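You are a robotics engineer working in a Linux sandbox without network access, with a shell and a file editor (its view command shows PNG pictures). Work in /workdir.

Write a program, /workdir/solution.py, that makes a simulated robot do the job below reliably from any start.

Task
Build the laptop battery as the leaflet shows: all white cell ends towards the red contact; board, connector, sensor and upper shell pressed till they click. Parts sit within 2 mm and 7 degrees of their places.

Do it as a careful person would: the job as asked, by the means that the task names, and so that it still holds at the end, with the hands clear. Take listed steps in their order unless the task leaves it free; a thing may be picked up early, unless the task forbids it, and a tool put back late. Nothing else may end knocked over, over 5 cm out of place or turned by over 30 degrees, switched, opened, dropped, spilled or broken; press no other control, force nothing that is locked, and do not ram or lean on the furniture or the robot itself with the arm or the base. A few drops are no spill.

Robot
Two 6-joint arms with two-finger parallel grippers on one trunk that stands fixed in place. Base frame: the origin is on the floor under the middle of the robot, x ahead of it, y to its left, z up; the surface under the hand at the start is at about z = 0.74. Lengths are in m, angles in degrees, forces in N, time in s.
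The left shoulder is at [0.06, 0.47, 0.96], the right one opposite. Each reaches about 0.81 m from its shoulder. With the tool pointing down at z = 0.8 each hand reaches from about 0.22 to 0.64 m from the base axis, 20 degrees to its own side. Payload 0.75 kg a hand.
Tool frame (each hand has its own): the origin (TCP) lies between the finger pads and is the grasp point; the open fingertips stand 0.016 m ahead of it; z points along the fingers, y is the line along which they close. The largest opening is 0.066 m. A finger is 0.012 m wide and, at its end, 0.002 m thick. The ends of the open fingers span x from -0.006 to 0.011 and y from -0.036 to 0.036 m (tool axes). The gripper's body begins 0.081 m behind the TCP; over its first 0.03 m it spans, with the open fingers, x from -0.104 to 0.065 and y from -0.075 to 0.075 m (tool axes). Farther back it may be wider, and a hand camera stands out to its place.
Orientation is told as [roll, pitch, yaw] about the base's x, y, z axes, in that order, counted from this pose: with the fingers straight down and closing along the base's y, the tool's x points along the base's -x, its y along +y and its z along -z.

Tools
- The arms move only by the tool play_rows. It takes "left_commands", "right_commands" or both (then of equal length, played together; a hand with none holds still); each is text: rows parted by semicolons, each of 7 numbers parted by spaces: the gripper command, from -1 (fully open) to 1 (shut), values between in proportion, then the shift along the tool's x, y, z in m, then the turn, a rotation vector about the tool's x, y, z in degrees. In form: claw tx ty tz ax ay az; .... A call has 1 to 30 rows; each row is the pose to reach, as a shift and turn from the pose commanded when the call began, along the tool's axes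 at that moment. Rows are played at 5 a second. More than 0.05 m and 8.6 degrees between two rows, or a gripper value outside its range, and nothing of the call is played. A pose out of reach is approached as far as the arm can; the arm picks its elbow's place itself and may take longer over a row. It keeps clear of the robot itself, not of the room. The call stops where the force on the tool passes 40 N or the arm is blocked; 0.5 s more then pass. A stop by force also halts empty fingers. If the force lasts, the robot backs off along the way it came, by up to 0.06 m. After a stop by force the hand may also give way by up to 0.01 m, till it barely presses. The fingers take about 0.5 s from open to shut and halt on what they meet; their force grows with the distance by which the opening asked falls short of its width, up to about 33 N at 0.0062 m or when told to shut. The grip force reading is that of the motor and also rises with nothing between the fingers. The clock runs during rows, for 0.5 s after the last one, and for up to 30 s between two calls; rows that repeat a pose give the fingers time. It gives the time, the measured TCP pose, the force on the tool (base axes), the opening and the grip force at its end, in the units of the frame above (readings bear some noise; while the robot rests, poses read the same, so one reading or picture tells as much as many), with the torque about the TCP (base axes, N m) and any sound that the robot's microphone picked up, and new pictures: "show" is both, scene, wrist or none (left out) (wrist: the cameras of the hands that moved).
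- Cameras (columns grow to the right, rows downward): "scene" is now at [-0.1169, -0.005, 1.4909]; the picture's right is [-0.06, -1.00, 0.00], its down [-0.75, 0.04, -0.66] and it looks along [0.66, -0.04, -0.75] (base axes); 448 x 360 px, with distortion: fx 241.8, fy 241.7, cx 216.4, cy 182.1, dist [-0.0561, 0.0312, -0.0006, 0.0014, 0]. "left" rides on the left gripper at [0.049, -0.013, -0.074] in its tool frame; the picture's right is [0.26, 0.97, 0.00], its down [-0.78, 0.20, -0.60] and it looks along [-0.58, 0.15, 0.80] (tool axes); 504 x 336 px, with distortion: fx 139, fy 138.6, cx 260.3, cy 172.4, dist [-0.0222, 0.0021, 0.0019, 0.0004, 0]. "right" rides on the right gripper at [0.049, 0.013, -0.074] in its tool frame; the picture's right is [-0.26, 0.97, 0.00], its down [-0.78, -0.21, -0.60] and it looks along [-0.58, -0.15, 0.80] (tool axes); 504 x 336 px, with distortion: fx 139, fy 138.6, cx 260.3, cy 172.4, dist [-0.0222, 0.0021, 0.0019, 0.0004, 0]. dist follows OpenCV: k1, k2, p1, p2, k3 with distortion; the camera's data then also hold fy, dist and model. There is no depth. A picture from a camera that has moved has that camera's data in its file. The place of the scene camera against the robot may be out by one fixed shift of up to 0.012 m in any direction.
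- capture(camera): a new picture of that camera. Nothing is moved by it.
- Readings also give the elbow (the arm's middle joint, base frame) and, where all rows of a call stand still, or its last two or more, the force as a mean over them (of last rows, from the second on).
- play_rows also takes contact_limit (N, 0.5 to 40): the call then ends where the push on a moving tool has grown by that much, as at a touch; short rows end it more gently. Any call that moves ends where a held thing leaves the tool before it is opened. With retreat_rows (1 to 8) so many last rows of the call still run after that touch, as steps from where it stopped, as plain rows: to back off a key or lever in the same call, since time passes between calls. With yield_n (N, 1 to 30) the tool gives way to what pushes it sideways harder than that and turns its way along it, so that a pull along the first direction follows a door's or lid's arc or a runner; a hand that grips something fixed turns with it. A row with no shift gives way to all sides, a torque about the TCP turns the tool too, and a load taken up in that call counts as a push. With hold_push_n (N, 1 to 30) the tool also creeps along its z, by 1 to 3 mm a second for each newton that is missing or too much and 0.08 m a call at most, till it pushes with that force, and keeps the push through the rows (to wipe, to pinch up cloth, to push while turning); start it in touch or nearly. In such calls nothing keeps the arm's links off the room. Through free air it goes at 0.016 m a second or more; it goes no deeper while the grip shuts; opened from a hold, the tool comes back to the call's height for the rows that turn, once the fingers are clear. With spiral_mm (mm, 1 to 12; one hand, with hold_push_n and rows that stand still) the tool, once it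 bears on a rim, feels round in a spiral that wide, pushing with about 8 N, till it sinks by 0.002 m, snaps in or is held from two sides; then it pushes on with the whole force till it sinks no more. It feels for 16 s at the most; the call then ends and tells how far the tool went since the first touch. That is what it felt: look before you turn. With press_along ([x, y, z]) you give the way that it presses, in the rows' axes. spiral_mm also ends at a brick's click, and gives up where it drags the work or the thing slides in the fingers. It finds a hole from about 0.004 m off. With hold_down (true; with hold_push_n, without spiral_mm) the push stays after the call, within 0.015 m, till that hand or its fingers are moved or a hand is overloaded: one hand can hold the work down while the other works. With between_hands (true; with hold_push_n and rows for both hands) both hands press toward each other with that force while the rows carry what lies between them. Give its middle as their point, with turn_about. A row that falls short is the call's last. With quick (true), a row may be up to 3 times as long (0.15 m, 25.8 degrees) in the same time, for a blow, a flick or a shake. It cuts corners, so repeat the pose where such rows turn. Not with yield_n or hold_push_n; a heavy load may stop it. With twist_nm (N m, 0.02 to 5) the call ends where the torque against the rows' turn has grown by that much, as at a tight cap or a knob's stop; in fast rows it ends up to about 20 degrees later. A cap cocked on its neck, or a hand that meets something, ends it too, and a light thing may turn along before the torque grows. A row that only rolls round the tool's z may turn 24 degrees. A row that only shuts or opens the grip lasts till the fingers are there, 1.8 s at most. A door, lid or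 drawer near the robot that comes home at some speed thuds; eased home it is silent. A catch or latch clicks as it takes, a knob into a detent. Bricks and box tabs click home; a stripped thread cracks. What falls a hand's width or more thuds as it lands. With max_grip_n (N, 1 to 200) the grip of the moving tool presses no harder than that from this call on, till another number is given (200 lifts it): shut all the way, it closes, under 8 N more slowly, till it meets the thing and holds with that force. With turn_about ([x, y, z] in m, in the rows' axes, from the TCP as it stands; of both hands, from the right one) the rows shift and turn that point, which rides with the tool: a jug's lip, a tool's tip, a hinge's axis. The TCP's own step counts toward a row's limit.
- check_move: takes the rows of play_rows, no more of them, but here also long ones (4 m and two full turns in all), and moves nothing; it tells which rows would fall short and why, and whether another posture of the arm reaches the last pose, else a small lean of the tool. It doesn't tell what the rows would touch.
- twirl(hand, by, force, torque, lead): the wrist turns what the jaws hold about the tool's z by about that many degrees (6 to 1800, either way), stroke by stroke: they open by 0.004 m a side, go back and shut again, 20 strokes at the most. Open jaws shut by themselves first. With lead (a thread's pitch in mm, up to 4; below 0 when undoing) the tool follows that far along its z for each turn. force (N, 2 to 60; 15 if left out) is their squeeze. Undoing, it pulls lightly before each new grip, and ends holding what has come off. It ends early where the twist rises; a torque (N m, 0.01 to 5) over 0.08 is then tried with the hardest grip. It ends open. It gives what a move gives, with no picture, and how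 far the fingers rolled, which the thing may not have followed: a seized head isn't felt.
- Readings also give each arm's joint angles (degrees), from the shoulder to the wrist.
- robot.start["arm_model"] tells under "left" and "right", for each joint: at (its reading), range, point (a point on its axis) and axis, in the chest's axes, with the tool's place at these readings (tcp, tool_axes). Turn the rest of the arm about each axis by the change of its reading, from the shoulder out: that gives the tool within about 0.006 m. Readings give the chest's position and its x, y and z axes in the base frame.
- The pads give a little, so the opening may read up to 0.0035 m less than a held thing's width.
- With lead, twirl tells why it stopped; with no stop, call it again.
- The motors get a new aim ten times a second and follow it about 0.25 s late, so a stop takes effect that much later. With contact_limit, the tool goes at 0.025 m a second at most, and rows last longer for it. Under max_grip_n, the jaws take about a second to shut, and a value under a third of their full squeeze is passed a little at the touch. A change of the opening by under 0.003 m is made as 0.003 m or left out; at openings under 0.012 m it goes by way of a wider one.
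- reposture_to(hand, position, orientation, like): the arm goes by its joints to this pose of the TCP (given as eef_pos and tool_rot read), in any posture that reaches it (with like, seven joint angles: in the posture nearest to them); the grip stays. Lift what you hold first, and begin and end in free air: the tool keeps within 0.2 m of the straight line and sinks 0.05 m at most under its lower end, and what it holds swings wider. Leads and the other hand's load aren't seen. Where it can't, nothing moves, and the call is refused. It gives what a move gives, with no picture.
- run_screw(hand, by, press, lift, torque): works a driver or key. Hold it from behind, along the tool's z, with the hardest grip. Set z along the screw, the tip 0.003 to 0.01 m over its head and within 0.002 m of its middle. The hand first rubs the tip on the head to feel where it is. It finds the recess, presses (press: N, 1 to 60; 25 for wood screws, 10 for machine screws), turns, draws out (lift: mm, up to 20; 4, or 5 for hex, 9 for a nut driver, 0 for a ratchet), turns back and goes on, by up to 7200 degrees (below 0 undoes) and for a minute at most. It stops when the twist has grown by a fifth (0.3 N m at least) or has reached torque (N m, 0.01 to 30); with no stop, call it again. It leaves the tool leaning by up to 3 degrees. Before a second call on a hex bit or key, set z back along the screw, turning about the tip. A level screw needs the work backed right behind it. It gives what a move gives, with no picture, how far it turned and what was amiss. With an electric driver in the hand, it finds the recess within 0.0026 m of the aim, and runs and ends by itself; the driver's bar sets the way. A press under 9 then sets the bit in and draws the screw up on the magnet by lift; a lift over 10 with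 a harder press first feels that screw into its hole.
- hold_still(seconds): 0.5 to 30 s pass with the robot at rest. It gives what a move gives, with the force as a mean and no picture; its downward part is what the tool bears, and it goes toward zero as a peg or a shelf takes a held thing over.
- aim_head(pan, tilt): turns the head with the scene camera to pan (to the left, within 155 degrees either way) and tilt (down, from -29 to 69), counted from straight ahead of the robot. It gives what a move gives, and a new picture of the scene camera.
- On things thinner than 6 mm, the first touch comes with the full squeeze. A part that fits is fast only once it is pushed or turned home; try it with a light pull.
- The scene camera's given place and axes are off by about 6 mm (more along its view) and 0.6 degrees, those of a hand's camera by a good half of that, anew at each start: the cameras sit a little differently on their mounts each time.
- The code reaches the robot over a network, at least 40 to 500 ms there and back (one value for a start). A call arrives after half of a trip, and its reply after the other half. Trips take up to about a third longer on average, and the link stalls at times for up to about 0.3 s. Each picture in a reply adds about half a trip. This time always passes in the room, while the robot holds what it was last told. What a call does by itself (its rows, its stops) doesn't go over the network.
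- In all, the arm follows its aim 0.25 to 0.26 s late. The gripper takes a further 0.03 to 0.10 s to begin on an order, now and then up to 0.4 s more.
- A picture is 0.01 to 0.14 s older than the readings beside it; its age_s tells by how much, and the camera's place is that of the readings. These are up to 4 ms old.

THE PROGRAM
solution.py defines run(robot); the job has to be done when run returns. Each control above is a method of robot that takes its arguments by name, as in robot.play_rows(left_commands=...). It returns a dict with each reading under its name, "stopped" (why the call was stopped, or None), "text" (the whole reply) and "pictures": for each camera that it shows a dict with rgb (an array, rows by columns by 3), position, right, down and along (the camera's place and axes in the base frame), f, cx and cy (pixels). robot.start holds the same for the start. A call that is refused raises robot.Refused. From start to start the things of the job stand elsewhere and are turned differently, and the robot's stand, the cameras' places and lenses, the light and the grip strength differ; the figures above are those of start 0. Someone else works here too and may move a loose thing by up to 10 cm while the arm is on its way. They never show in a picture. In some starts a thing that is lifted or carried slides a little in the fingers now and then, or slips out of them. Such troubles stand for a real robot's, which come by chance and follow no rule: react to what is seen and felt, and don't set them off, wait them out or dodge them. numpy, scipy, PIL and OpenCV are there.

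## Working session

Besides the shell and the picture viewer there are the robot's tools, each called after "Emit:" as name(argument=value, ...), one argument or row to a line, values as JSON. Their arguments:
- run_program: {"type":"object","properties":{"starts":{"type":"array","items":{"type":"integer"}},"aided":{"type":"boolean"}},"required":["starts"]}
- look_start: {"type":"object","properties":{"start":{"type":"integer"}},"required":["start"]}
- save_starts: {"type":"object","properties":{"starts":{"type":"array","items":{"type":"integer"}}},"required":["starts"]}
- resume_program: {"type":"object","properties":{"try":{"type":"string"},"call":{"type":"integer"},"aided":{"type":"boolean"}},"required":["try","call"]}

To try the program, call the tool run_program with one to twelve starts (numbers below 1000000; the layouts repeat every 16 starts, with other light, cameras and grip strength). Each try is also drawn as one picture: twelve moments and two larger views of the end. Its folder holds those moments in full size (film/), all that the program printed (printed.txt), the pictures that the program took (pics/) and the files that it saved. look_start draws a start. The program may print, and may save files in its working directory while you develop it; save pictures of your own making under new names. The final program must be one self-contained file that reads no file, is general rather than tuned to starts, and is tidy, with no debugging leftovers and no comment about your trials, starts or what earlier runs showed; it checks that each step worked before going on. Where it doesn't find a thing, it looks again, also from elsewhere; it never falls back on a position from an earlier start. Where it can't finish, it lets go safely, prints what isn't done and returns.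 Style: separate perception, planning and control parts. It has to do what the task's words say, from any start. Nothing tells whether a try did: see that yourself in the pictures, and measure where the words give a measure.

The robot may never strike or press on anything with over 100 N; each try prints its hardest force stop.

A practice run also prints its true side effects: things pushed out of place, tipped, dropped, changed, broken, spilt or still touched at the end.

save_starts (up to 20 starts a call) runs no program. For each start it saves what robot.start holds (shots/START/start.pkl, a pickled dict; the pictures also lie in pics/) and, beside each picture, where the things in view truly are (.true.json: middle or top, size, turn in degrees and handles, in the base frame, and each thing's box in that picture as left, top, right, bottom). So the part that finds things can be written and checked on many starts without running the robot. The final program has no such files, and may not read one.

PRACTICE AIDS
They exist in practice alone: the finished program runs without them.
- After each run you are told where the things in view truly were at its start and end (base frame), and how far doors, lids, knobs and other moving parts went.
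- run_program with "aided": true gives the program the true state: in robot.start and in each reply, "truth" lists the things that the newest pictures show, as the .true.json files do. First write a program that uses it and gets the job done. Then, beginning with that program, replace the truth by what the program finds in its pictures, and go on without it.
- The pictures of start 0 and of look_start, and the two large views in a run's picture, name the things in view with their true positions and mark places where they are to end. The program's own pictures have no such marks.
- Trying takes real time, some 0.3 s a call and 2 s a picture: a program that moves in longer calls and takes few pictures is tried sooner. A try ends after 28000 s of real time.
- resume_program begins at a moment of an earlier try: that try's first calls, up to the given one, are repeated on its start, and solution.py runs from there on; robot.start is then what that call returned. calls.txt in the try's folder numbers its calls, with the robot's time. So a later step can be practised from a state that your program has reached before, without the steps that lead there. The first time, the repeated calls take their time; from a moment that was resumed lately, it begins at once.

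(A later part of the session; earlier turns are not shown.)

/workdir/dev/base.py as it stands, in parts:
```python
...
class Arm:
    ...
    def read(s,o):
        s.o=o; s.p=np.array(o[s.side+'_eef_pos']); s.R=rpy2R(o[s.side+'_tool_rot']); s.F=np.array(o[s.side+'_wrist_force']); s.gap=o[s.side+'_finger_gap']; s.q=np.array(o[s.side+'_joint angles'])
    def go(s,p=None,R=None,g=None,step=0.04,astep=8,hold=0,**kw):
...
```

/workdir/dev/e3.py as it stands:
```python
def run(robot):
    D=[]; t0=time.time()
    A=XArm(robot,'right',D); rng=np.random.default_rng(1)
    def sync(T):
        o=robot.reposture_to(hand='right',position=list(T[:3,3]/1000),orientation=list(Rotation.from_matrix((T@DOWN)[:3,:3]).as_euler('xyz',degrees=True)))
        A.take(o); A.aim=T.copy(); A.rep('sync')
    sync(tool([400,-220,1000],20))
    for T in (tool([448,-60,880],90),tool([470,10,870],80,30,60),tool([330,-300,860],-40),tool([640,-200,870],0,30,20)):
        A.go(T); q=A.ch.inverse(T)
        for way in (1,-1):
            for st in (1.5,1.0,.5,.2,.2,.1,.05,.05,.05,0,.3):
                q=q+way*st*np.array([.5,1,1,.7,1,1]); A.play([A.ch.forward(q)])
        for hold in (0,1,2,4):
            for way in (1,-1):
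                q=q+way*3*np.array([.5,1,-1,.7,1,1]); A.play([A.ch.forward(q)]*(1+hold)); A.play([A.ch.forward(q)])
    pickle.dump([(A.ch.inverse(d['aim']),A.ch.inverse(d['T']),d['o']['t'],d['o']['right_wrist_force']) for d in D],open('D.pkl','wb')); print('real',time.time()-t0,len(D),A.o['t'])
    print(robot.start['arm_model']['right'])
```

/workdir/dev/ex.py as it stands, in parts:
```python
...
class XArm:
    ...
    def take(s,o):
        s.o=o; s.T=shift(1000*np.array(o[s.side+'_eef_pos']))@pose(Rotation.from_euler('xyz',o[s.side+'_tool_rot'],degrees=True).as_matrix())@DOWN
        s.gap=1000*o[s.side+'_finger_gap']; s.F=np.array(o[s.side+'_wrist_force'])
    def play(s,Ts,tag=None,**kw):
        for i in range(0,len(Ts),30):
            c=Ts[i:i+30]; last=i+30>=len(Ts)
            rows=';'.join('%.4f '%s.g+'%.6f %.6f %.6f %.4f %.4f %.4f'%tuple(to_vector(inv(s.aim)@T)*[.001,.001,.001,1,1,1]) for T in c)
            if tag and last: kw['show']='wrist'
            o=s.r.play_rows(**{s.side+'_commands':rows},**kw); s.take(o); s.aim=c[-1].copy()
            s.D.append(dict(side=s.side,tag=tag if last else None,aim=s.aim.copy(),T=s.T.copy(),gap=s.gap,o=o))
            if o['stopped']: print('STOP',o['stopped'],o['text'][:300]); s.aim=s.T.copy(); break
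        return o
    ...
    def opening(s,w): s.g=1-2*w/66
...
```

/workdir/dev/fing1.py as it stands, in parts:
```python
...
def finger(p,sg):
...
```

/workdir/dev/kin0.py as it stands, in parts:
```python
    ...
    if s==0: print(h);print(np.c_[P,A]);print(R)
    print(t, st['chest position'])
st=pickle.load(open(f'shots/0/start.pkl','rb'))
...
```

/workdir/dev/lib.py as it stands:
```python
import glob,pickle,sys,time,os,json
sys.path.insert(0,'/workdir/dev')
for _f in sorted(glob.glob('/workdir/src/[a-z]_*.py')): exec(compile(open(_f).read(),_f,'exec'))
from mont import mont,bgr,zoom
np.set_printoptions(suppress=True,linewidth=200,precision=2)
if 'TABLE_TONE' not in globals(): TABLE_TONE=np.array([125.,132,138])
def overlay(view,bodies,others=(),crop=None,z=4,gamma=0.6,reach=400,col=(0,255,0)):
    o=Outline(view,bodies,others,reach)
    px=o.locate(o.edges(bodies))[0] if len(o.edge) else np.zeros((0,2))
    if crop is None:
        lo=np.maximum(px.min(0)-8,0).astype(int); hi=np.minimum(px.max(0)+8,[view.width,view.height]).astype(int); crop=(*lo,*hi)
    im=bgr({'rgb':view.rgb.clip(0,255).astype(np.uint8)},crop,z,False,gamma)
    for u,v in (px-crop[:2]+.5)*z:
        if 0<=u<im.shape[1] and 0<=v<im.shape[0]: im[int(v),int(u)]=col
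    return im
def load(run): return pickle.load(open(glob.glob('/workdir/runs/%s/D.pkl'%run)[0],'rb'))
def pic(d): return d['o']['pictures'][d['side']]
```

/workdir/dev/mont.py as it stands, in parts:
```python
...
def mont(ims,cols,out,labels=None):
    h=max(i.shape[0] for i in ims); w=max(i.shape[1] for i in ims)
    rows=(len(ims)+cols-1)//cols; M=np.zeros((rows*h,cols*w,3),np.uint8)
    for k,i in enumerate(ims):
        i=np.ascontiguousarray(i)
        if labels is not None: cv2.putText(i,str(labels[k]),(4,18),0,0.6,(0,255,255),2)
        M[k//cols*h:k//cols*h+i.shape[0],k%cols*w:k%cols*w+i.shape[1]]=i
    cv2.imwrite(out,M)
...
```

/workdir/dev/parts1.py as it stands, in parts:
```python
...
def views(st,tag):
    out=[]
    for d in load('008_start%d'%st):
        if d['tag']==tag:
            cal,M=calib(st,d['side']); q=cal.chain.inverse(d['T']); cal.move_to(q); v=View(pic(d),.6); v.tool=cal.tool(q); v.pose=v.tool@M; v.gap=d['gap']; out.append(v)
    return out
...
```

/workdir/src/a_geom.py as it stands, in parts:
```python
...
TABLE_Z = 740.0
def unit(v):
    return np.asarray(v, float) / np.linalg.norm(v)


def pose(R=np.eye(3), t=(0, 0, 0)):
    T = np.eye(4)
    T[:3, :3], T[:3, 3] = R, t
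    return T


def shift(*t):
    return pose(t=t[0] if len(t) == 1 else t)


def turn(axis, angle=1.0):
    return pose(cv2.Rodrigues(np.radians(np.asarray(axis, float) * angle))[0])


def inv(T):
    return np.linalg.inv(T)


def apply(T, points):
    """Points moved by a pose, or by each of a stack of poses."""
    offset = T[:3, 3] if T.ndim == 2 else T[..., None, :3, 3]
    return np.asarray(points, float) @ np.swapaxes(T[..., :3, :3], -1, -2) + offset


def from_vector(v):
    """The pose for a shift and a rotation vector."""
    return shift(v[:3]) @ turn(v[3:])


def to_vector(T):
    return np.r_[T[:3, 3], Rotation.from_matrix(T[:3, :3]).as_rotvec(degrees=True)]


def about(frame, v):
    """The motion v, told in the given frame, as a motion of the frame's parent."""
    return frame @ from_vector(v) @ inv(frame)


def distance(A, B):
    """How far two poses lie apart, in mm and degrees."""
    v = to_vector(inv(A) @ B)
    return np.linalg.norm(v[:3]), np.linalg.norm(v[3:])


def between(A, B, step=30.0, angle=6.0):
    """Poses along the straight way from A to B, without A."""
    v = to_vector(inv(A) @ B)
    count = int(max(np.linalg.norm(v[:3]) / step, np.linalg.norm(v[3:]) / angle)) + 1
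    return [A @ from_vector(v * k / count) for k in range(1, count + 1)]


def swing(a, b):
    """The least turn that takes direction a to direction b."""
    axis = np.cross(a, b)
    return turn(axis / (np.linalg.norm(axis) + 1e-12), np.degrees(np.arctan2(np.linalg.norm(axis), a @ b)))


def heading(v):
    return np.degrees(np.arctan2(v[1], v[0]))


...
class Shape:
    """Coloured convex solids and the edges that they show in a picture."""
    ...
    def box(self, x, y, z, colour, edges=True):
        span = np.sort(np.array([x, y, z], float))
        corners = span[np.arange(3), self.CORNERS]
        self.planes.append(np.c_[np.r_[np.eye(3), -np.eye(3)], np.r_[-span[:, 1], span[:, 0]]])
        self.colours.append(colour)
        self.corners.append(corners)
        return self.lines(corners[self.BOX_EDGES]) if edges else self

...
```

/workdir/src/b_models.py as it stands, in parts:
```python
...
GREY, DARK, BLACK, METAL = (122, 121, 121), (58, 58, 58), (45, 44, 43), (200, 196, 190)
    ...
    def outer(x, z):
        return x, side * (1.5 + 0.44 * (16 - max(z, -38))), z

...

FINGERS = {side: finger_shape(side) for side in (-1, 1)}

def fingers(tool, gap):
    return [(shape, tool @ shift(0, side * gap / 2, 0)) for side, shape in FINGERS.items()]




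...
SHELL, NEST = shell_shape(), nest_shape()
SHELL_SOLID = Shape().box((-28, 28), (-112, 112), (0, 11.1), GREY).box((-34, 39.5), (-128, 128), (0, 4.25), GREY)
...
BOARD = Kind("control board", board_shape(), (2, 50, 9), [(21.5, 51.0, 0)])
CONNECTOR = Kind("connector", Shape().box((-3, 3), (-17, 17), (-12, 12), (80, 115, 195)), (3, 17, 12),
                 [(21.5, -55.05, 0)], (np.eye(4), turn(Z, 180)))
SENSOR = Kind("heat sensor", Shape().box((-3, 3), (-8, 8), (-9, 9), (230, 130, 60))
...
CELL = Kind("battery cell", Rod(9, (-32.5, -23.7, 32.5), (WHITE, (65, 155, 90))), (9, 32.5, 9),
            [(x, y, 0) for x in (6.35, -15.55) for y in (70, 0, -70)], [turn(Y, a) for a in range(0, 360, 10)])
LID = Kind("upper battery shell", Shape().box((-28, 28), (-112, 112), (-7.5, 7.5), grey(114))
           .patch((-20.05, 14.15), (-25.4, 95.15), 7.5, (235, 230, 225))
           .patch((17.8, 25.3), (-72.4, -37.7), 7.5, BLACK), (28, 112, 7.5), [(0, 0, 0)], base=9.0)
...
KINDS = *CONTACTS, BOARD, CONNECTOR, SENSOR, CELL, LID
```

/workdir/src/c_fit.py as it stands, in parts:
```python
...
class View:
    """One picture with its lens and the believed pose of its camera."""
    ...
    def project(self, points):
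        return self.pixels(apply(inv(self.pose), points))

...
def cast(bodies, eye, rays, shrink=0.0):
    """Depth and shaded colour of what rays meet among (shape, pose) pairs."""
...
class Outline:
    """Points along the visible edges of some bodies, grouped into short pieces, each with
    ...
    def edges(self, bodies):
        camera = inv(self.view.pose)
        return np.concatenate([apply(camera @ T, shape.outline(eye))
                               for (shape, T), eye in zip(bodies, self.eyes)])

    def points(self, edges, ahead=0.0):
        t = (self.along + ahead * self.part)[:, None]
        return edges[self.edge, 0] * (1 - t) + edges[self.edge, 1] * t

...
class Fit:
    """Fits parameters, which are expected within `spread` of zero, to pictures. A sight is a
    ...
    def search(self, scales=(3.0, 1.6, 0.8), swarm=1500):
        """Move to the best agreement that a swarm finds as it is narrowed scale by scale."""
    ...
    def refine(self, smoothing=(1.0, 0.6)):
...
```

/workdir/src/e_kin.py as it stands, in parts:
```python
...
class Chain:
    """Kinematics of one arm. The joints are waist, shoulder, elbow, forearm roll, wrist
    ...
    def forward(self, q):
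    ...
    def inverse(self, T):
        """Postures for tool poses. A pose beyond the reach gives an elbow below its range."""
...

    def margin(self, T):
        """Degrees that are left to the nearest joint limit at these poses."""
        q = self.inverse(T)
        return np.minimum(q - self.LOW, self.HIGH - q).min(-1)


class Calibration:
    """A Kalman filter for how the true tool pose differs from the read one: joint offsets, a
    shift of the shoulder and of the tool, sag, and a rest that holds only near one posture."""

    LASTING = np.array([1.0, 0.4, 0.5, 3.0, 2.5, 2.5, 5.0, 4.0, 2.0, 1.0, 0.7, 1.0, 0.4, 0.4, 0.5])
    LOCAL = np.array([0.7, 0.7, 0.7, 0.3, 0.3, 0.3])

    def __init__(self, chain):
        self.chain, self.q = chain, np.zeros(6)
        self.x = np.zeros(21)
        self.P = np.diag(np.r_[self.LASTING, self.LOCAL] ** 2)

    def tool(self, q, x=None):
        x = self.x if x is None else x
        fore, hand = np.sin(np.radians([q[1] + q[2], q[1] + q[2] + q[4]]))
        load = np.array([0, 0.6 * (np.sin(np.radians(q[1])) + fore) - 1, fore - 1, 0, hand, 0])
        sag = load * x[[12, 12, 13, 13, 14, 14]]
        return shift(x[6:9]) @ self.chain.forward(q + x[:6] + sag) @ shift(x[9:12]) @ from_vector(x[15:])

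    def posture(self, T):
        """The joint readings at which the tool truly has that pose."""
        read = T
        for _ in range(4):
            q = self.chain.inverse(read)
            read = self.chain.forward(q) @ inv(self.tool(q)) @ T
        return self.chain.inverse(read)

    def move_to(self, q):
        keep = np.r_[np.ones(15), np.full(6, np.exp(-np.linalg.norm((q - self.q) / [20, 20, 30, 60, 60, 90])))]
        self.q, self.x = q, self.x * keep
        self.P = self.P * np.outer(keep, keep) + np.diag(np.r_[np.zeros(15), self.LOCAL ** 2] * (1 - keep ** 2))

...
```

```bash
cd /workdir && cat >> src/e_kin.py <<'E'


class Lag:
    """A Kalman filter for how far each joint rests from its command: it sags under the arm's
    weight, and friction holds it back against the way that it last went."""

    USUAL = np.array([[0, 0, 0.08, 0], [0, -1.0, 0.15, 0.85], [0, -0.4, 0.2, 0.2],
                      [0, 0, 0.12, 0], [0, -0.1, 0.23, 0], [0, 0, 0.14, 0]])
    DOUBT = np.array([[0.1, 0, 0.1, 0], [0.2, 0.7, 0.1, 0.3], [0.2, 0.4, 0.1, 0.15],
                      [0.1, 0, 0.1, 0], [0.2, 0.3, 0.1, 0], [0.1, 0, 0.1, 0]])

    def __init__(self):
        self.x, self.P = self.USUAL.copy(), self.DOUBT[:, None] ** 2 * np.eye(4)

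    @staticmethod
    def terms(q, way):
        upper, fore, hand = np.sin(np.radians([q[1] + 11, q[1] + q[2], q[1] + q[2] + q[4]]))
        load = np.array([0, 0.7 * upper + 0.3 * fore, fore, 0, hand, 0])
        return np.c_[np.ones(6), load, way, way * load]

    def expected(self, q, way):
        return (self.terms(q, way) * self.x).sum(1)

    def learn(self, q, way, lag, travelled):
        self.P = self.P + np.diag([1, 0, 0.05, 0]) * (0.07 ** 2 + 0.1 ** 2 * min(travelled / 20, 1))
        terms = self.terms(q, way)
        spread = np.einsum("jab,jb->ja", self.P, terms)
        gain = spread / ((spread * terms).sum(1, keepdims=True) + 0.15 ** 2)
        self.x = self.x + gain * np.clip(lag - self.expected(q, way), -1, 1)[:, None]
        self.P = self.P - gain[:, :, None] * spread[:, None]
E
cat > src/g_arm.py <<'E'
# ======================================================================================
# Control of one arm
# ======================================================================================

class Trouble(Exception):
    """A step did not go as planned."""


class Arm:
    """Moves one arm so that its tool truly gets where it is wanted, and takes its pictures."""

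    def __init__(self, robot, side):
        self.robot, self.side, self.sign = robot, side, 1 if side == "left" else -1
        shoulder = np.add(robot.start["chest position"], robot.start["arm_model"][side]["point"][1])
        self.chain = Chain(1000 * shoulder)
        self.calibration, self.lag = Calibration(self.chain), Lag()
        self.way, self.opening, self.command = np.zeros(6), OPEN, None
        self.read(robot.start)
        self.mount, self.blur = inv(self.told) @ View(robot.start["pictures"][side]).told, 0.6
        self.clicks = 0

    def read(self, reply):
        turned = Rotation.from_euler("xyz", reply[self.side + "_tool_rot"], degrees=True).as_matrix()
        self.told = pose(turned, 1000 * np.array(reply[self.side + "_eef_pos"])) @ DOWN
        self.q = self.chain.inverse(self.told)
        self.gap = 1000 * reply[self.side + "_finger_gap"]
        self.calibration.move_to(self.q)
        self.reply = reply

    @property
    def tool(self):
        return self.calibration.tool(self.q)

    def anchor(self):
        """Rows count from the commanded pose, which is known only after a move to a given pose."""
        self.command = shift(0, 0, 5) @ self.told
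        while self.chain.margin(self.command) < 1:
            self.command = shift(2 * unit(self.chain.shoulder - self.command[:3, 3])) @ self.command
        angles = Rotation.from_matrix((self.command @ DOWN)[:3, :3]).as_euler("xyz", degrees=True)
        self.read(self.robot.reposture_to(hand=self.side, position=self.command[:3, 3] / 1000, orientation=angles,
                                          like=self.reply[self.side + "_joint angles"]))

    def commands(self, postures):
        """Commanded poses, near enough to each other, that make up for sag and friction."""
        poses, last = [self.command], self.q
        for q in postures:
            self.way = np.where(abs(q - last) > 0.04, np.sign(q - last), self.way)
            goal = np.clip(q + self.lag.expected(q, self.way), Chain.LOW - 3, Chain.HIGH + 2)
            poses += between(poses[-1], self.chain.forward(goal), 48, 8.4)
            last = q
        return poses[1:]

    def run(self, postures, rest=1, free=True, show=False):
        """Pass through joint postures. In free air, the rest of the lag is learnt."""
        if self.command is None:
            self.anchor()
        start, poses = self.q, self.commands(postures)
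        poses += [poses[-1] if poses else self.command] * (rest + show)
        while poses:
            steps = [to_vector(inv(self.command) @ T) for T in poses[:20]]
            rows = ";".join("%.4f %.6f %.6f %.6f %.4f %.4f %.4f" % (1 - 2 * self.opening / OPEN, *v[:3] / 1000, *v[3:])
                            for v in steps)
            self.command, poses = poses[len(steps) - 1], poses[len(steps):]
            extra = {"show": "wrist"} if show and not poses else {}
            reply = self.robot.play_rows(**{self.side + "_commands": rows}, **extra)
            self.read(reply)
            trace_call(self, free)  #dev
            self.clicks += "click" in reply["text"]
            if reply["stopped"]:
                self.command = None
                raise Trouble("the %s arm was stopped: %s" % (self.side, reply["stopped"]))
        if free and len(postures):
            self.lag.learn(self.q, self.way, self.chain.inverse(self.command) - self.q, abs(self.q - start).max())
        return self.view() if show else None

    def view(self):
        picture = self.reply["pictures"].get(self.side) or self.robot.capture(camera=self.side)["pictures"][self.side]
        view = View(picture, self.blur)
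        view.tool, view.gap = self.tool, self.gap
        view.pose = view.tool @ self.mount
        return view

    def through(self, poses, **how):
        """Pass through true tool poses."""
        return self.run([self.calibration.posture(T) for T in poses], **how)

    def move(self, goal, step=30.0, **how):
        return self.through(between(self.tool, goal, step), **how)

    def miss(self, goal, point=TIP):
        """From where a point of the tool is to where it would be at the goal."""
        return (goal @ point)[:3, 3] - (self.tool @ point)[:3, 3]

    def settle(self, goal, tolerance=0.8, point=TIP, tries=4):
        """The joints stick and slip, so a pose is approached again until it is met."""
        for _ in range(tries):
            if np.linalg.norm(self.miss(goal, point) / tolerance) < 1:
                return True
            self.move(goal)
        return np.linalg.norm(self.miss(goal, point) / tolerance) < 1

    def grip(self, opening, rest=2, show=False):
        self.opening = opening
        return self.run([], rest, show=show)
E
python3 - <<'E'
s=open('/workdir/src/b_models.py').read()
s=s.replace('''FINGERS = {side''','''OPEN = 66.0
DOWN = np.diag([-1.0, 1, -1, 1])
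TIP = shift(3, 0, 16)
FINGERS = {side''')
open('/workdir/src/b_models.py','w').write(s)
E
cat > dev/t.py <<'E'
from lib import *
for s in range(16):
    o=pickle.load(open(f'shots/{s}/start.pkl','rb')); print(s,o['chest position'],o['arm_model']['left']['point'][1],o['pictures']['scene']['position'],o['pictures']['left']['f'],o['pictures']['scene']['f'],o['head pan, tilt'],o['left_eef_pos'],o['right_eef_pos'])
print(o.keys())
E
dev/py dev/t.py
```

```text
0 [-0.0001, -0.0001, 0.9599] [0.06, 0.47, 0.0] [-0.12 -0.01  1.49] 139.0 241.8 [-3.2, 48.5] [0.3399, 0.0953, 1.0329] [0.3976, -0.2238, 1.0293]
1 [-0.0, 0.0, 0.96] [0.06, 0.47, 0.0] [-0.12 -0.01  1.48] 139.0 242.3 [-5.0, 53.2] [0.3584, 0.2146, 1.0656] [0.3285, -0.1275, 0.9881]
2 [-0.0001, 0.0001, 0.96] [0.06, 0.47, 0.0] [-0.12 -0.01  1.49] 139.0 183.1 [-8.3, 46.8] [0.3518, 0.0141, 0.9917] [0.3436, -0.2379, 1.0323]
3 [0.0001, -0.0001, 0.9601] [0.06, 0.47, 0.0] [-0.12 -0.01  1.49] 139.0 246.1 [-8.7, 46.5] [0.3371, 0.1031, 0.976] [0.2701, -0.1014, 1.0672]
4 [0.0001, 0.0001, 0.96] [0.06, 0.47, 0.0] [-0.12 -0.    1.49] 139.0 239.0 [-0.3, 50.5] [0.4072, 0.301, 1.0238] [0.2731, -0.0936, 1.0697]
5 [0.0001, -0.0, 0.9602] [0.06, 0.47, 0.0] [-0.11  0.01  1.5 ] 139.0 177.3 [5.7, 44.7] [0.3405, 0.0924, 1.0432] [0.2668, -0.1103, 1.0713]
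6 [0.0, -0.0001, 0.96] [0.06, 0.47, 0.0] [-0.13  0.    1.48] 139.0 216.3 [1.7, 58.5] [0.4574, 0.2589, 0.9725] [0.3238, -0.1403, 1.0107]
7 [-0.0, -0.0, 0.96] [0.06, 0.47, 0.0] [-0.12 -0.    1.49] 139.0 242.6 [-2.5, 47.7] [0.324, 0.1412, 1.045] [0.3068, -0.1743, 1.074]
8 [-0.0, 0.0001, 0.9599] [0.06, 0.47, 0.0] [-0.12 -0.01  1.48] 139.0 230.9 [-6.0, 53.1] [0.3373, 0.1031, 1.0285] [0.3128, -0.1647, 1.0493]
9 [0.0002, -0.0001, 0.9601] [0.06, 0.47, 0.0] [-0.12 -0.03  1.5 ] 139.0 177.8 [-19.6, 45.6] [0.2872, 0.0219, 1.0408] [0.3956, -0.3374, 0.9776]
10 [-0.0002, 0.0001, 0.96] [0.06, 0.47, 0.0] [-0.13 -0.01  1.48] 139.0 192.8 [-4.4, 56.0] [0.2607, 0.1259, 1.0736] [0.3317, -0.1183, 0.9972]
11 [-0.0, -0.0001, 0.9601] [0.06, 0.47, 0.0] [-0.12  0.02  1.49] 139.0 192.0 [14.4, 45.9] [0.3202, 0.1491, 1.0393] [0.3652, -0.2015, 0.9838]
12 [0.0001, -0.0001, 0.96] [0.06, 0.47, 0.0] [-0.14 -0.02  1.47] 139.0 192.2 [-13.1, 61.2] [0.285, 0.0427, 1.0562] [0.3562, -0.2665, 1.0247]
13 [0.0, -0.0, 0.9601] [0.06, 0.47, 0.0] [-0.13 -0.    1.48] 139.0 231.5 [-1.8, 57.4] [0.3427, 0.08, 0.9824] [0.3572, -0.2695, 1.0403]
14 [0.0002, 0.0001, 0.9599] [0.06, 0.47, 0.0] [-0.12 -0.01  1.49] 139.0 182.8 [-7.9, 52.2] [0.3832, 0.1652, 0.9749] [0.3193, -0.1508, 1.0636]
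15 [0.0001, 0.0002, 0.96] [0.06, 0.47, 0.0] [-0.13  0.01  1.48] 139.0 242.2 [7.2, 58.2] [0.3422, 0.2397, 1.0047] [0.3405, -0.0899, 0.9698]
dict_keys(['stopped', 'text', 't', 'left_eef_pos', 'left_tool_rot', 'left_wrist_force', 'left_wrist_torque', 'left_finger_gap', 'left_finger_force', 'left_joint angles', 'left_elbow', 'right_eef_pos', 'right_tool_rot', 'right_wrist_force', 'right_wrist_torque', 'right_finger_gap', 'right_finger_force', 'right_joint angles', 'right_elbow', 'chest position', 'chest axes', 'head pan, tilt', 'pictures', 'arm_model'])
```

```bash
cd /workdir && python3 - <<'E'
s=open('/workdir/src/e_kin.py').read()
a=s.index('    def tool(self, q, x=None):'); b=s.index('    def move_to(self, q):')
s=s[:a]+'''    @staticmethod
    def offsets(q, x):
        upper, fore, hand = np.sin(np.radians([q[..., 1], q[..., 1] + q[..., 2], q[..., 1] + q[..., 2] + q[..., 4]]))
        load = np.stack([0 * fore, 0.6 * (upper + fore) - 1, fore - 1, 0 * fore, hand, 0 * fore], -1)
        return x[:6] + load * x[[12, 12, 13, 13, 14, 14]]

    def tool(self, q, x=None):
        """The true tool pose at these joint readings."""
        x = self.x if x is None else x
        return shift(x[6:9]) @ self.chain.forward(q + self.offsets(q, x)) @ shift(x[9:12]) @ from_vector(x[15:])

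    def posture(self, T):
        """The joint readings at which the tool truly has that pose."""
        x = self.x
        q = self.chain.inverse(shift(-x[6:9]) @ T @ inv(shift(x[9:12]) @ from_vector(x[15:])))
        return q - self.offsets(q - self.offsets(q, x), x)

    def margin(self, T):
        return self.chain.margin(self.posture(T))

'''+s[b:]
s=s.replace('''    def margin(self, T):
        """Degrees that are left to the nearest joint limit at these poses."""
        q = self.inverse(T)
''','''    def margin(self, q):
        """Degrees that are left to the nearest joint limit."""
''')
s=s.replace("[1.0, 0.4, 0.5, 3.0, 2.5, 2.5, 5.0, 4.0, 2.0,","[1.4, 0.4, 0.5, 3.0, 2.5, 2.5, 10.0, 10.0, 3.0,")
open('/workdir/src/e_kin.py','w').write(s)
s=open('/workdir/src/g_arm.py').read()
s=s.replace("self.chain.margin(self.command) < 1","self.chain.margin(self.chain.inverse(self.command)) < 1")
s=s.replace("return self.run([self.calibration.posture(T) for T in poses], **how)","return self.run(self.calibration.posture(np.array(poses)), **how)")
open('/workdir/src/g_arm.py','w').write(s)
s=open('/workdir/src/b_models.py').read()
s=s.replace('''(3, 17, 12),
                 [(21.5, -55.05, 0)], (np.eye(4), turn(Z, 180)))''','''(3, 17, 12),
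                 [(21.5, -55.05, 0)])''')
open('/workdir/src/b_models.py','w').write(s)
s=open('/workdir/dev/ex.py').read()
E
cat >> src/c_fit.py <<'E'


def likeness(view, bodies, others=(), border=4.0):
    """From -1 to 1: how well the colours on and round the first body are the expected ones."""
    shape, T = bodies[0]
    pixels = view.project(apply(T, np.concatenate(shape.corners)))
    hull = cv2.convexHull(np.rint(pixels).clip(-999, 999).astype(np.int32))
    mask = cv2.fillConvexPoly(np.zeros((view.height, view.width), np.uint8), hull, 1)
    mask = cv2.dilate(mask, np.ones((2 * int(border) + 1,) * 2))
    at = np.argwhere(mask)[:, ::-1]
    if len(at) < 12:
        return 0.0
    at = at[::1 + len(at) // 1500]
    rays, eye = view.rays(at), view.pose[:3, 3]
    (depth, expected), hidden = cast(bodies, eye, rays), cast(others, eye, rays)[0]
    free = ~(hidden < depth)
    if np.isfinite(depth[free]).sum() < max(6, 0.25 * np.isfinite(depth).sum()):
        return 0.0
    a, b = (c[free] - c[free].mean(0) for c in (expected, view.rgb[at[:, 1], at[:, 0]]))
    return float((a * b).sum() / np.sqrt((a * a).sum() * (b * b).sum() + 1e-6))
E
cat > src/d_find.py <<'E'
# ======================================================================================
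# Perception: what is known of the things on the table
# ======================================================================================

class Part:
    """One part: loose, held by an arm, or seated in the lower shell."""

    def __init__(self, kind, T):
        self.kind, self.lying = kind, T
        self.holder = self.in_hand = None
        self.seated, self.failed = False, []

    @property
    def pose(self):
        return self.holder.tool @ self.in_hand if self.holder else self.lying


def calibrate_camera(arm, views):
    """Find how the camera truly sits on the hand, from the fingers in its pictures."""
    def sight(view):
        return view, lambda x: fingers(view.pose @ inv(arm.mount @ from_vector(x)), view.gap), ()

    fit = Fit([sight(view) for view in views], [3, 3, 9, 0.35, 0.35, 0.35]).search().search((1.6, 0.8), 300).refine()
    trace_fit("mount " + arm.side, fit)  #dev
    arm.mount = arm.mount @ from_vector(fit.x)
    for view in views:
        view.pose = view.tool @ arm.mount
    return fit.agreement


class Bench:
    """The lower shell in its nest, which all positions are told against, and the parts."""

    def __init__(self):
        self.shell, self.play, self.parts = None, np.zeros(3), []

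    def seat(self, place):
        return self.shell @ place

    def nest(self, play):
        return self.shell @ from_vector([play[0], play[1], 0, 0, 0, play[2]])

    def around(self, view, but=None):
        """The bodies that may hide something in a hand's picture, or lie behind it."""
        return fingers(view.tool, view.gap) + [(part.kind.shape, part.pose) for part in self.parts if part is not but]

    def register(self, arm, view, wide=False):
        """Correct the arm's calibration by the shell and its nest in the newest picture."""
        doubt, tool = arm.calibration.doubt(), view.tool
        seated = [(part.kind.shape, part.pose) for part in self.parts if part.seated]

        def place(x):
            back = about(tool, -doubt @ x[:6])
            return [(SHELL, back @ self.shell), (NEST, back @ self.nest(self.play + x[6:]))]

        fit = Fit([(view, place, self.around(view))], [1] * 6 + [0.3, 0.3, 0.1], reach=330.0 if wide else 240.0)
        if wide:
            fit.search((6.0, 3.0, 1.6), 4000)
        fit.search((1.6, 0.8), 300).refine()
        trace_fit("shell " + arm.side, fit)  #dev
        if fit.agreement < 0.2 or fit.length < 300:
            return False
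        found = np.linalg.solve(doubt, to_vector(inv(from_vector(-doubt @ fit.x[:6]))))
        floor = np.linalg.inv(doubt) * 0.05
        covariance = np.linalg.inv(np.eye(6) + np.linalg.inv(4 * fit.covariance[:6, :6] + floor @ floor.T))
        arm.calibration.learn(found, covariance)
        self.play = (self.play + fit.x[6:]).clip(-1.5, 1.5)
        view.tool = arm.tool
        view.pose = view.tool @ arm.mount
        return True

    def locate(self, part, views, spread):
        """Fit a part that lies free to pictures of it."""
        start = part.lying
        centre = shift(start[:3, 3])

        def place(x):
            return [(part.kind.shape, about(centre, x) @ start)]

        sights = [(view, place, self.around(view, part) + [(SHELL, self.shell)]) for view in views]
        fit = Fit(sights, spread).search(swarm=600).refine()
        trace_fit("locate " + part.kind.name, fit)  #dev
        part.lying = place(fit.x)[0][1]
        return fit

    def locate_held(self, part, view, spread):
        """Fit the way in which a part sits in the fingers; the spread is told at their tips."""
        start = part.in_hand

        def place(x):
            return [(part.kind.shape, view.tool @ about(TIP, x) @ start)]

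        fit = Fit([(view, place, self.around(view, part) + [(SHELL, self.shell)])], spread).search(swarm=400).refine()
        trace_fit("held " + part.kind.name, fit)  #dev
        part.in_hand = about(TIP, fit.x) @ start
        return fit
E
cat > src/f_plan.py <<'E'
# ======================================================================================
# Planning: grasps, room for the hand, and ways through the air
# ======================================================================================

def finger_points():
    """Points on the surface of one shut finger."""
    return np.array([(x, y, z) for z in (16, 13, 10, 7, 3, -2, -8, -16, -26, -38, -55)
                     for x in np.linspace(max(-2.1 - 0.37 * (16 - z), -25.6), 7.8 + 0.19 * (16 - z) + 5 * (z < -40), 4)
                     for y in (0.1 + 0.102 * (16 - z), 1.5 + 0.44 * (16 - max(z, -38)))])


FINGER_POINTS = finger_points()
BODY = Shape().box((-104, 68), (-75, 75), (-125, -79), BLACK).box((-45, 45), (-45, 45), (-240, -111), BLACK)
BODY_POINTS = np.array([(x, y, z) for x in np.linspace(-104, 68, 8) for y in np.linspace(-75, 75, 7)
                        for z in (-79, -125)] + [(x, y, z) for x in (-45, 45) for y in (-45, 45) for z in (-170, -240)])


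def finger_cloud(openings):
    """The points of both fingers, for each opening."""
    one = FINGER_POINTS + np.multiply.outer(np.asarray(openings, float) / 2, Y)[..., None, :]
    return np.concatenate([one, one * [1, -1, 1]], -2)


def hand_solids(tool, opening):
    return fingers(tool, opening) + [(BODY, tool)]


def clearance(points, solids):
    """The least distance of each set of points from the table and from (shape, pose) solids."""
    least = points[..., 2].min(-1) - TABLE_Z
    low, high = points.reshape(-1, 3).min(0) - 15, points.reshape(-1, 3).max(0) + 15
    for shape, T in solids:
        corners = apply(T, np.concatenate(shape.corners))
        if (corners.max(0) > low).all() and (corners.min(0) < high).all():
            least = np.minimum(least, shape.clearance(apply(inv(T), points)).min(-1))
    return least


def pointing(tip, yaw=0.0, lean=0.0, towards=0.0):
    """The tool pose with the fingertips at a place, pointing down and, by lean, towards a heading."""
    return shift(tip) @ turn(Z, towards) @ turn(Y, -lean) @ turn(Z, yaw - towards) @ DOWN @ inv(TIP)


class Grasps:
    """The ways to hold a kind of part: tool poses in the part's frame, with the width between
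    the fingers and a cost for being off the middle or aslant."""

    def __init__(self, kind):
        half, found = kind.half, []
        for close, entry, side in itertools.product(range(3), range(3), (-1, 1)):
            if close == entry or half[close] > 29 or (kind in (CELL, LID) and (close, entry, side) != (0, 2, 1)):
                continue
            along = 3 - close - entry
            last = half[along] - 5
            offsets = [0, -last, last] if last < 15 else [k * d for d in range(0, int(last) + 1, 10) for k in {1, -1 if d else 1}]
            across, normal = np.eye(3)[close], side * np.eye(3)[entry]
            for lean, offset, flip in itertools.product(range(-40, 41, 10), offsets, (-1, 1)):
                corner = 5 * abs(np.sin(np.radians(lean)))
                depth = min({CELL: 12.0, LID: 9.0}.get(kind, 7.0), 2 * half[entry] - 0.6 - corner)
                ahead = apply(turn(across, lean), -normal)
                tip = normal * (half[entry] - depth) + offset * np.eye(3)[along]
                axes = np.c_[np.cross(flip * across, ahead), flip * across, ahead]
                slant = lean * abs(lean) / 35 ** 2 if half[entry] > 4 else lean * abs(lean) / 25 ** 2
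                found.append((pose(axes, tip) @ inv(TIP), 2 * half[close], abs(slant) + (offset / (half[along] + 10)) ** 2))
        self.tools, self.widths, self.costs = map(np.array, zip(*found))


GRASPS = {kind: Grasps(kind) for kind in KINDS}


def spread_for(width):
    """The opening with which fingers come to a part of that width."""
    return np.minimum(width + 12, OPEN)


class Planner:
    """Plans within what the bench knows."""

    def __init__(self, bench, arms):
        self.bench, self.arms = bench, arms

    def other(self, arm):
        return self.arms[1] if arm is self.arms[0] else self.arms[0]

    def solids(self, but=None):
        return [(SHELL_SOLID, self.bench.shell)] + [(part.kind.solid, part.pose) for part in self.bench.parts
                                                    if part is not but and not part.holder]

    def stand_cost(self, arm, tools, openings, but=None, tight=0.3):
        """What it costs to have the tool at these poses; infinite where it cannot be."""
        margin = np.minimum(arm.calibration.margin(tools), arm.calibration.margin(shift(0, 0, 20) @ tools) + 1)
        cost = np.full(len(tools), np.inf)
        able = np.flatnonzero((margin > 2) & (tools[:, 2, 2] < -0.66))
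        if len(able):
            solids, chosen = self.solids(but), tools[able]
            near = finger_cloud(np.broadcast_to(openings, len(tools))[able])
            floor = apply(chosen, near)[..., 2].min(1) - TABLE_Z
            tips = clearance(apply(chosen, near) + [0, 0, 0], solids)
            body = clearance(apply(chosen, BODY_POINTS), solids)
            beside = np.where(tips < floor - 1e-6, tips, 9.0)
            cost[able] = np.where((floor > -2.5) & (beside > tight) & (body > 6),
                                  1.5 / (1 + np.abs(beside)) ** 2 + 8 / np.abs(body) + 3 / margin[able]
                                  + 3 * (1 + chosen[:, 2, 2]), np.inf)
        return cost

    def route(self, arm, goal, opening=None):
        """Joint postures from where the arm is to a pose, high enough to pass over everything."""
        start, end = arm.q, arm.calibration.posture(goal)
        for height in (40, 80, 130):
            vias = [start, self.raised(arm, start, height), self.raised(arm, end, height), end]
            path = np.concatenate([self.joint_steps(arm, a, b) for a, b in zip(vias, vias[1:])])
            return path

    @staticmethod
    def raised(arm, q, height):
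        """The posture with the shoulder drawn back till the hand is that high over the table."""
        q = np.array(q)
        while q[1] > -30 and apply(arm.calibration.tool(q), [[3, 0, 16]])[0, 2] < TABLE_Z + 60 + height:
            q[1] -= 1
        return q

    @staticmethod
    def joint_steps(arm, a, b):
        sweep = arm.chain.forward(a + np.linspace(0, 1, 13)[:, None] * (b - a))
        length, angle = np.sum([distance(A, B) for A, B in zip(sweep, sweep[1:])], 0)
        count = int(max(length / 40, angle / 7.5)) + 1
        return a + np.linspace(0, 1, count + 1)[1:, None] * (b - a)
E
cat > dev/trace.py <<'E'
import pickle, time, os
np.set_printoptions(suppress=True,linewidth=220,precision=2)
TR=dict(calls=[],fits=[],t0=time.time(),ims=[],n=0,verbose=True)
def trace_call(arm,free):
    TR['calls'].append((arm.side,arm.chain.inverse(arm.command),arm.q.copy(),arm.way.copy(),free,arm.reply['t'],arm.reply[arm.side+'_wrist_force'],arm.gap,arm.opening))
    txt=[l for l in arm.reply['text'].split('\n') if any(k in l for k in('sound','click','thud','crack','heard'))]
    if txt: say('SOUND',txt)
def say(*a):
    print('[%d]'%TR['robot']._n if 'robot' in TR else '',*a,flush=True)
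def picture_of(view,bodies,others=(),label='',size=330,focus=None):
    o=Outline(view,bodies,others,400)
    px=o.locate(o.edges(bodies))[0] if len(o.edge) else np.array([[0,0],[view.width,view.height]])
    lo,hi=px.min(0)-10,px.max(0)+10
    if focus is not None: lo,hi=focus[:2],focus[2:]
    c,h=(np.add(lo,hi))/2,max(np.subtract(hi,lo).max()/2,35); z=size/(2*h)
    M=np.array([[-z,0,size/2+z*c[0]],[0,-z,size/2+z*c[1]]])
    im=cv2.warpAffine(view.rgb.clip(0,255).astype(np.uint8)[:,:,::-1],M,(size,size),flags=cv2.INTER_CUBIC)
    im=((im/255.)**.7*255).astype(np.uint8)
    for u,v in px@M[:,:2].T+M[:,2]:
        if 0<=u<size-1 and 0<=v<size-1: im[int(v+.5),int(u+.5)]=(255,0,255)
    cv2.putText(im,label,(3,13),0,.42,(0,255,255),1)
    return im
def keep_image(im):
    os.makedirs('fit',exist_ok=True); cv2.imwrite('fit/%03d.jpg'%TR['n'],im,[cv2.IMWRITE_JPEG_QUALITY,92]); TR['n']+=1
def trace_fit(tag,fit):
    if not TR['verbose']: return
    view,place,others=fit.sights[-1]
    say(' fit',TR['n'],tag,'agr %.2f len %d'%(fit.agreement,fit.length),fit.x,'sd',np.sqrt(np.diag(fit.covariance))[:6])
    keep_image(picture_of(view,place(fit.x),others,'%d %s %.2f'%(TR['n'],tag,fit.agreement)))
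def trace_end():
    pickle.dump(TR['calls'],open('calls.pkl','wb')); say('real %.0f cpu %.0f'%(time.time()-TR['t0'],time.process_time()))
def truth_of(o):
    t=o.get('truth',[]); return t['things'] if isinstance(t,dict) else t
def truth_pose(t):
    T=shift(np.array(t['centre'])*1000); n=t['name']
    if 'contact' in n: return T@turn(Z,t['yaw'])
    if n in('control board','connector','heat sensor'): return T@turn(Z,t['yaw']+270)@turn(Y,t['tilt'])
    return T@turn(Z,t['yaw']+90)@turn(X,0)
E
cat > dev/fits.py <<'E'
import sys,glob,cv2
from mont import mont
run=glob.glob('/workdir/runs/%s*/fit'%sys.argv[1])[0]
ids=[]
for a in sys.argv[2:]:
    if '-' in a: i,j=map(int,a.split('-')); ids+=range(i,j+1)
    else: ids.append(int(a))
ims=[cv2.imread('%s/%03d.jpg'%(run,i)) for i in ids]; ims=[i for i in ims if i is not None]
mont(ims,min(5,len(ims)),'v/a.png')
E
cat > dev/t.py <<'E'
from lib import *
for s in range(16):
    T=[t for f in sorted(glob.glob(f'shots/{s}/pics/*.true.json')) for t in json.load(open(f))['things']]
    print(s,{t['name']:t['centre'][:2] for t in T if 'shell' in t['name'] or 'nest' in t['name']})
for k in KINDS: print(k.name,len(GRASPS[k].tools))
E
dev/py dev/t.py
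```

```text
0 {'upper battery shell': [0.581, -0.06]}
1 {'upper battery shell': [0.563, 0.052]}
2 {'upper battery shell': [0.533, -0.071], 'lower battery shell': [0.448, -0.09]}
3 {'upper battery shell': [0.578, 0.053], 'lower battery shell': [0.448, 0.06]}
4 {'upper battery shell': [0.316, 0.14], 'lower battery shell': [0.448, 0.16]}
5 {'upper battery shell': [0.565, -0.016], 'lower battery shell': [0.448, 0.01]}
6 {'upper battery shell': [0.549, 0.103], 'lower battery shell': [0.448, 0.11]}
7 {'upper battery shell': [0.603, -0.014]}
8 {'upper battery shell': [0.566, -0.02], 'lower battery shell': [0.448, -0.04]}
9 {'upper battery shell': [0.661, -0.062]}
10 {'upper battery shell': [0.63, 0.049]}
11 {'upper battery shell': [0.592, 0.062]}
12 {'upper battery shell': [0.566, -0.026]}
13 {'upper battery shell': [0.563, -0.04], 'lower battery shell': [0.448, -0.04]}
14 {'upper battery shell': [0.578, 0.119], 'lower battery shell': [0.448, 0.11]}
15 {'upper battery shell': [0.554, 0.06]}
minus contact 648
bridge contact 648
plus contact 648
control board 864
connector 648
heat sensor 648
battery cell 90
upper battery shell 378
```

```bash
cd /workdir && cat > dev/xj.py <<'E'
Y0=[-40,60,-90,60,160,10,110,10,-40,-90,60,60,-40,-40,110,60]
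def start_no(): return int(os.getcwd().split('start')[-1].split('_')[0])
def parked(arm): return pointing([300,380*arm.sign,1030],-30*arm.sign)
def travel(P,arm,goal,**how): return arm.run(P.route(arm,goal),**how)
def calibrate(B,P,arm):
    rng=np.random.default_rng(0); c=B.shell[:3,3]; views=[]; chosen=[]
    cand=np.array([pointing(c+[rng.uniform(-50,30),arm.sign*rng.uniform(0,130),rng.uniform(55,90)],rng.uniform(-180,180),rng.uniform(0,30),rng.uniform(-180,180)) for _ in range(1500)])
    cand=cand[np.isfinite(P.stand_cost(arm,cand,OPEN))]
    pts=apply(B.shell,[(x,y,10) for x in(-25,25) for y in np.linspace(-110,110,12)])
    loc=apply(inv(cand),pts); seen=((loc[...,0]>5)&(loc[...,0]<110)&(abs(loc[...,1])<130)).sum(1); cand=cand[seen>=np.percentile(seen,65)]
    q=arm.calibration.posture(cand); idx=[int(np.argmin(abs(q[:,3:]-[0,70,0]).sum(1)))]
    for k in range(4): idx.append(int(np.argmax(np.min([np.linalg.norm((q-q[i])*[2,2,1,2,2,.6],axis=1) for i in idx],0))))
    idx.sort(key=lambda i:q[i,5])
    for k,i in enumerate(idx):
        arm.opening=(66,66,36,66,36)[k]; v=travel(P,arm,cand[i],show=True); v.q=arm.q; views.append(v)
    calibrate_camera(arm,views[:4])
    qq=arm.q
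    for k,v in enumerate(views):
        arm.q=v.q; arm.calibration.move_to(v.q); v.tool=arm.tool; v.pose=v.tool@arm.mount
        B.register(arm,v,wide=k<3)
    say('calib',arm.side,arm.calibration.x)
def setup(robot,sides):
    TR['robot']=robot
    B=Bench(); B.shell=shift(448,Y0[start_no()%16],TABLE_Z); arms=[Arm(robot,'left'),Arm(robot,'right')]; P=Planner(B,arms)
    names={k.name:k for k in KINDS}
    seen=[]
    for f in sorted(__import__('glob').glob('/workdir/shots/%d/pics/*.true.json'%(start_no()%16))):
        for t in __import__('json').load(open(f))['things']:
            if t['name'] in names and t['centre'] not in seen: seen.append(t['centre']); B.parts.append(Part(names[t['name']],truth_pose(t)))
    for a in arms: a.anchor(); travel(P,a,parked(a))
    for a in arms:
        if a.side in sides: calibrate(B,P,a); travel(P,a,parked(a)) if len(sides)>1 else None
    return B,P,arms
def back(T,d): return T@shift(0,0,-d)
def snap(part,arm):
    h=inv(arm.tool)@part.lying; R=h[:3,:3]; k=np.argmax(abs(R[1])); a=R[:,k]*np.sign(R[1,k])
    if part.kind is CELL: a=unit(Y-R[:,1]*R[1,1])
    c=h[:3,3]; h=about(shift(c),to_vector(swing(a,Y)))@h; h[1,3]=0; return h
def pick(B,P,arm,part,i,alike=np.eye(4)):
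    G=GRASPS[part.kind]; arm.opening=max(spread_for(G.widths[i]),30); goal=lambda:part.lying@alike@G.tools[i]
    v1=travel(P,arm,back(goal(),45),show=True); B.locate(part,[v1],[4,4,3,2,2,4])
    arm.opening=spread_for(G.widths[i]); v2=arm.move(back(goal(),14),show=True); B.locate(part,[v1,v2],[2,2,2,1.5,1.5,2])
    arm.settle(back(goal(),12),1.0); arm.move(goal(),5); arm.settle(goal(),1.0,tries=2); say('at grasp miss',arm.miss(goal()))
    arm.grip(0,4); say('gap',arm.gap,'force',arm.reply[arm.side+'_finger_force'],'miss',arm.miss(goal()))
    part.lying=part.lying@alike; part.in_hand=snap(part,arm); part.holder=arm
    v=arm.move(shift(0,0,25)@arm.tool,8,show=True); B.locate_held(part,v,[1,.3,1,2,3,1]); say('gap',arm.gap)
def where(B,part,place): return to_vector(inv(B.seat(place))@part.pose)
E
cat > dev/e4.py <<'E'
def run(robot):
    try: main(robot)
    finally: trace_end()
def main(robot):
    B,P,arms=setup(robot,['right']); arm=arms[1]
    part=[p for p in B.parts if p.kind is PLUS][0]; kind=PLUS
    if start_no()%16==8: part=[p for p in B.parts if p.kind is BRIDGE][0]; kind=BRIDGE
    place=kind.places[-1]; G=GRASPS[kind]
    c1=P.stand_cost(arm,part.lying@G.tools,spread_for(G.widths),part)+G.costs+np.where(G.widths>7,np.inf,0)
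    c2=np.array([P.stand_cost(arm,shift(0,0,2)@B.seat(place)@a@G.tools,13,part) for a in kind.alike])
    i=int(np.argmin(c1+c2.min(0))); place=place@kind.alike[c2[:,i].argmin()]; say('grasp',to_vector(G.tools[i]@TIP),c1[i],c2[:,i])
    pick(B,P,arm,part,i)
    def at(dx,dy,dz): return shift(dx,dy,dz)@B.seat(place)@inv(part.in_hand)
    def pos(): return np.r_[part.pose[:3,3]-B.seat(place)[:3,3],where(B,part,place)[3:]]
    def see(v): B.register(arm,v); B.locate_held(part,v,[.7,.2,.7,1.5,2,.7])
    see(travel(P,arm,at(0,0,25),show=True)); see(arm.move(at(0,0,12),5,show=True))
    for off in [(0,0),(0,1),(0,-1),(1,0),(-1,0),(0,2),(2,0),(0,0)]:
        ok=arm.settle(at(*off,11.5),[.4,.4,1],part.in_hand,8); say('peck',off,ok,pos())
        for z in (9.5,7.5,5.5,3.5):
            arm.move(at(*off,z),free=False); say('   z',z,pos(),arm.reply['right_wrist_force'])
        see(arm.grip(0,0,show=True)); say('   seen',pos())
        arm.move(at(*off,12),3)
    for z in (9.5,7.5,5.5,3.5,1.5,0):
        arm.move(at(0,0,z),free=False); say('   z',z,pos(),arm.reply['right_wrist_force'])
    arm.grip(13); part.lying=part.pose; part.holder=None
    v=arm.move(back(arm.tool,25),8,show=True); B.register(arm,v); B.locate(part,[v],[1,1,2,2,2,2]); say('final',pos())
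E
cat > dev/build <<'E'
#!/bin/bash
cd /workdir; cat src/a_*.py src/[b-z]_*.py dev/trace.py "$@" > solution.py; python3 -m py_compile solution.py
E
chmod +x dev/build; dev/build dev/xj.py dev/e4.py
```

```text
(no output)
```

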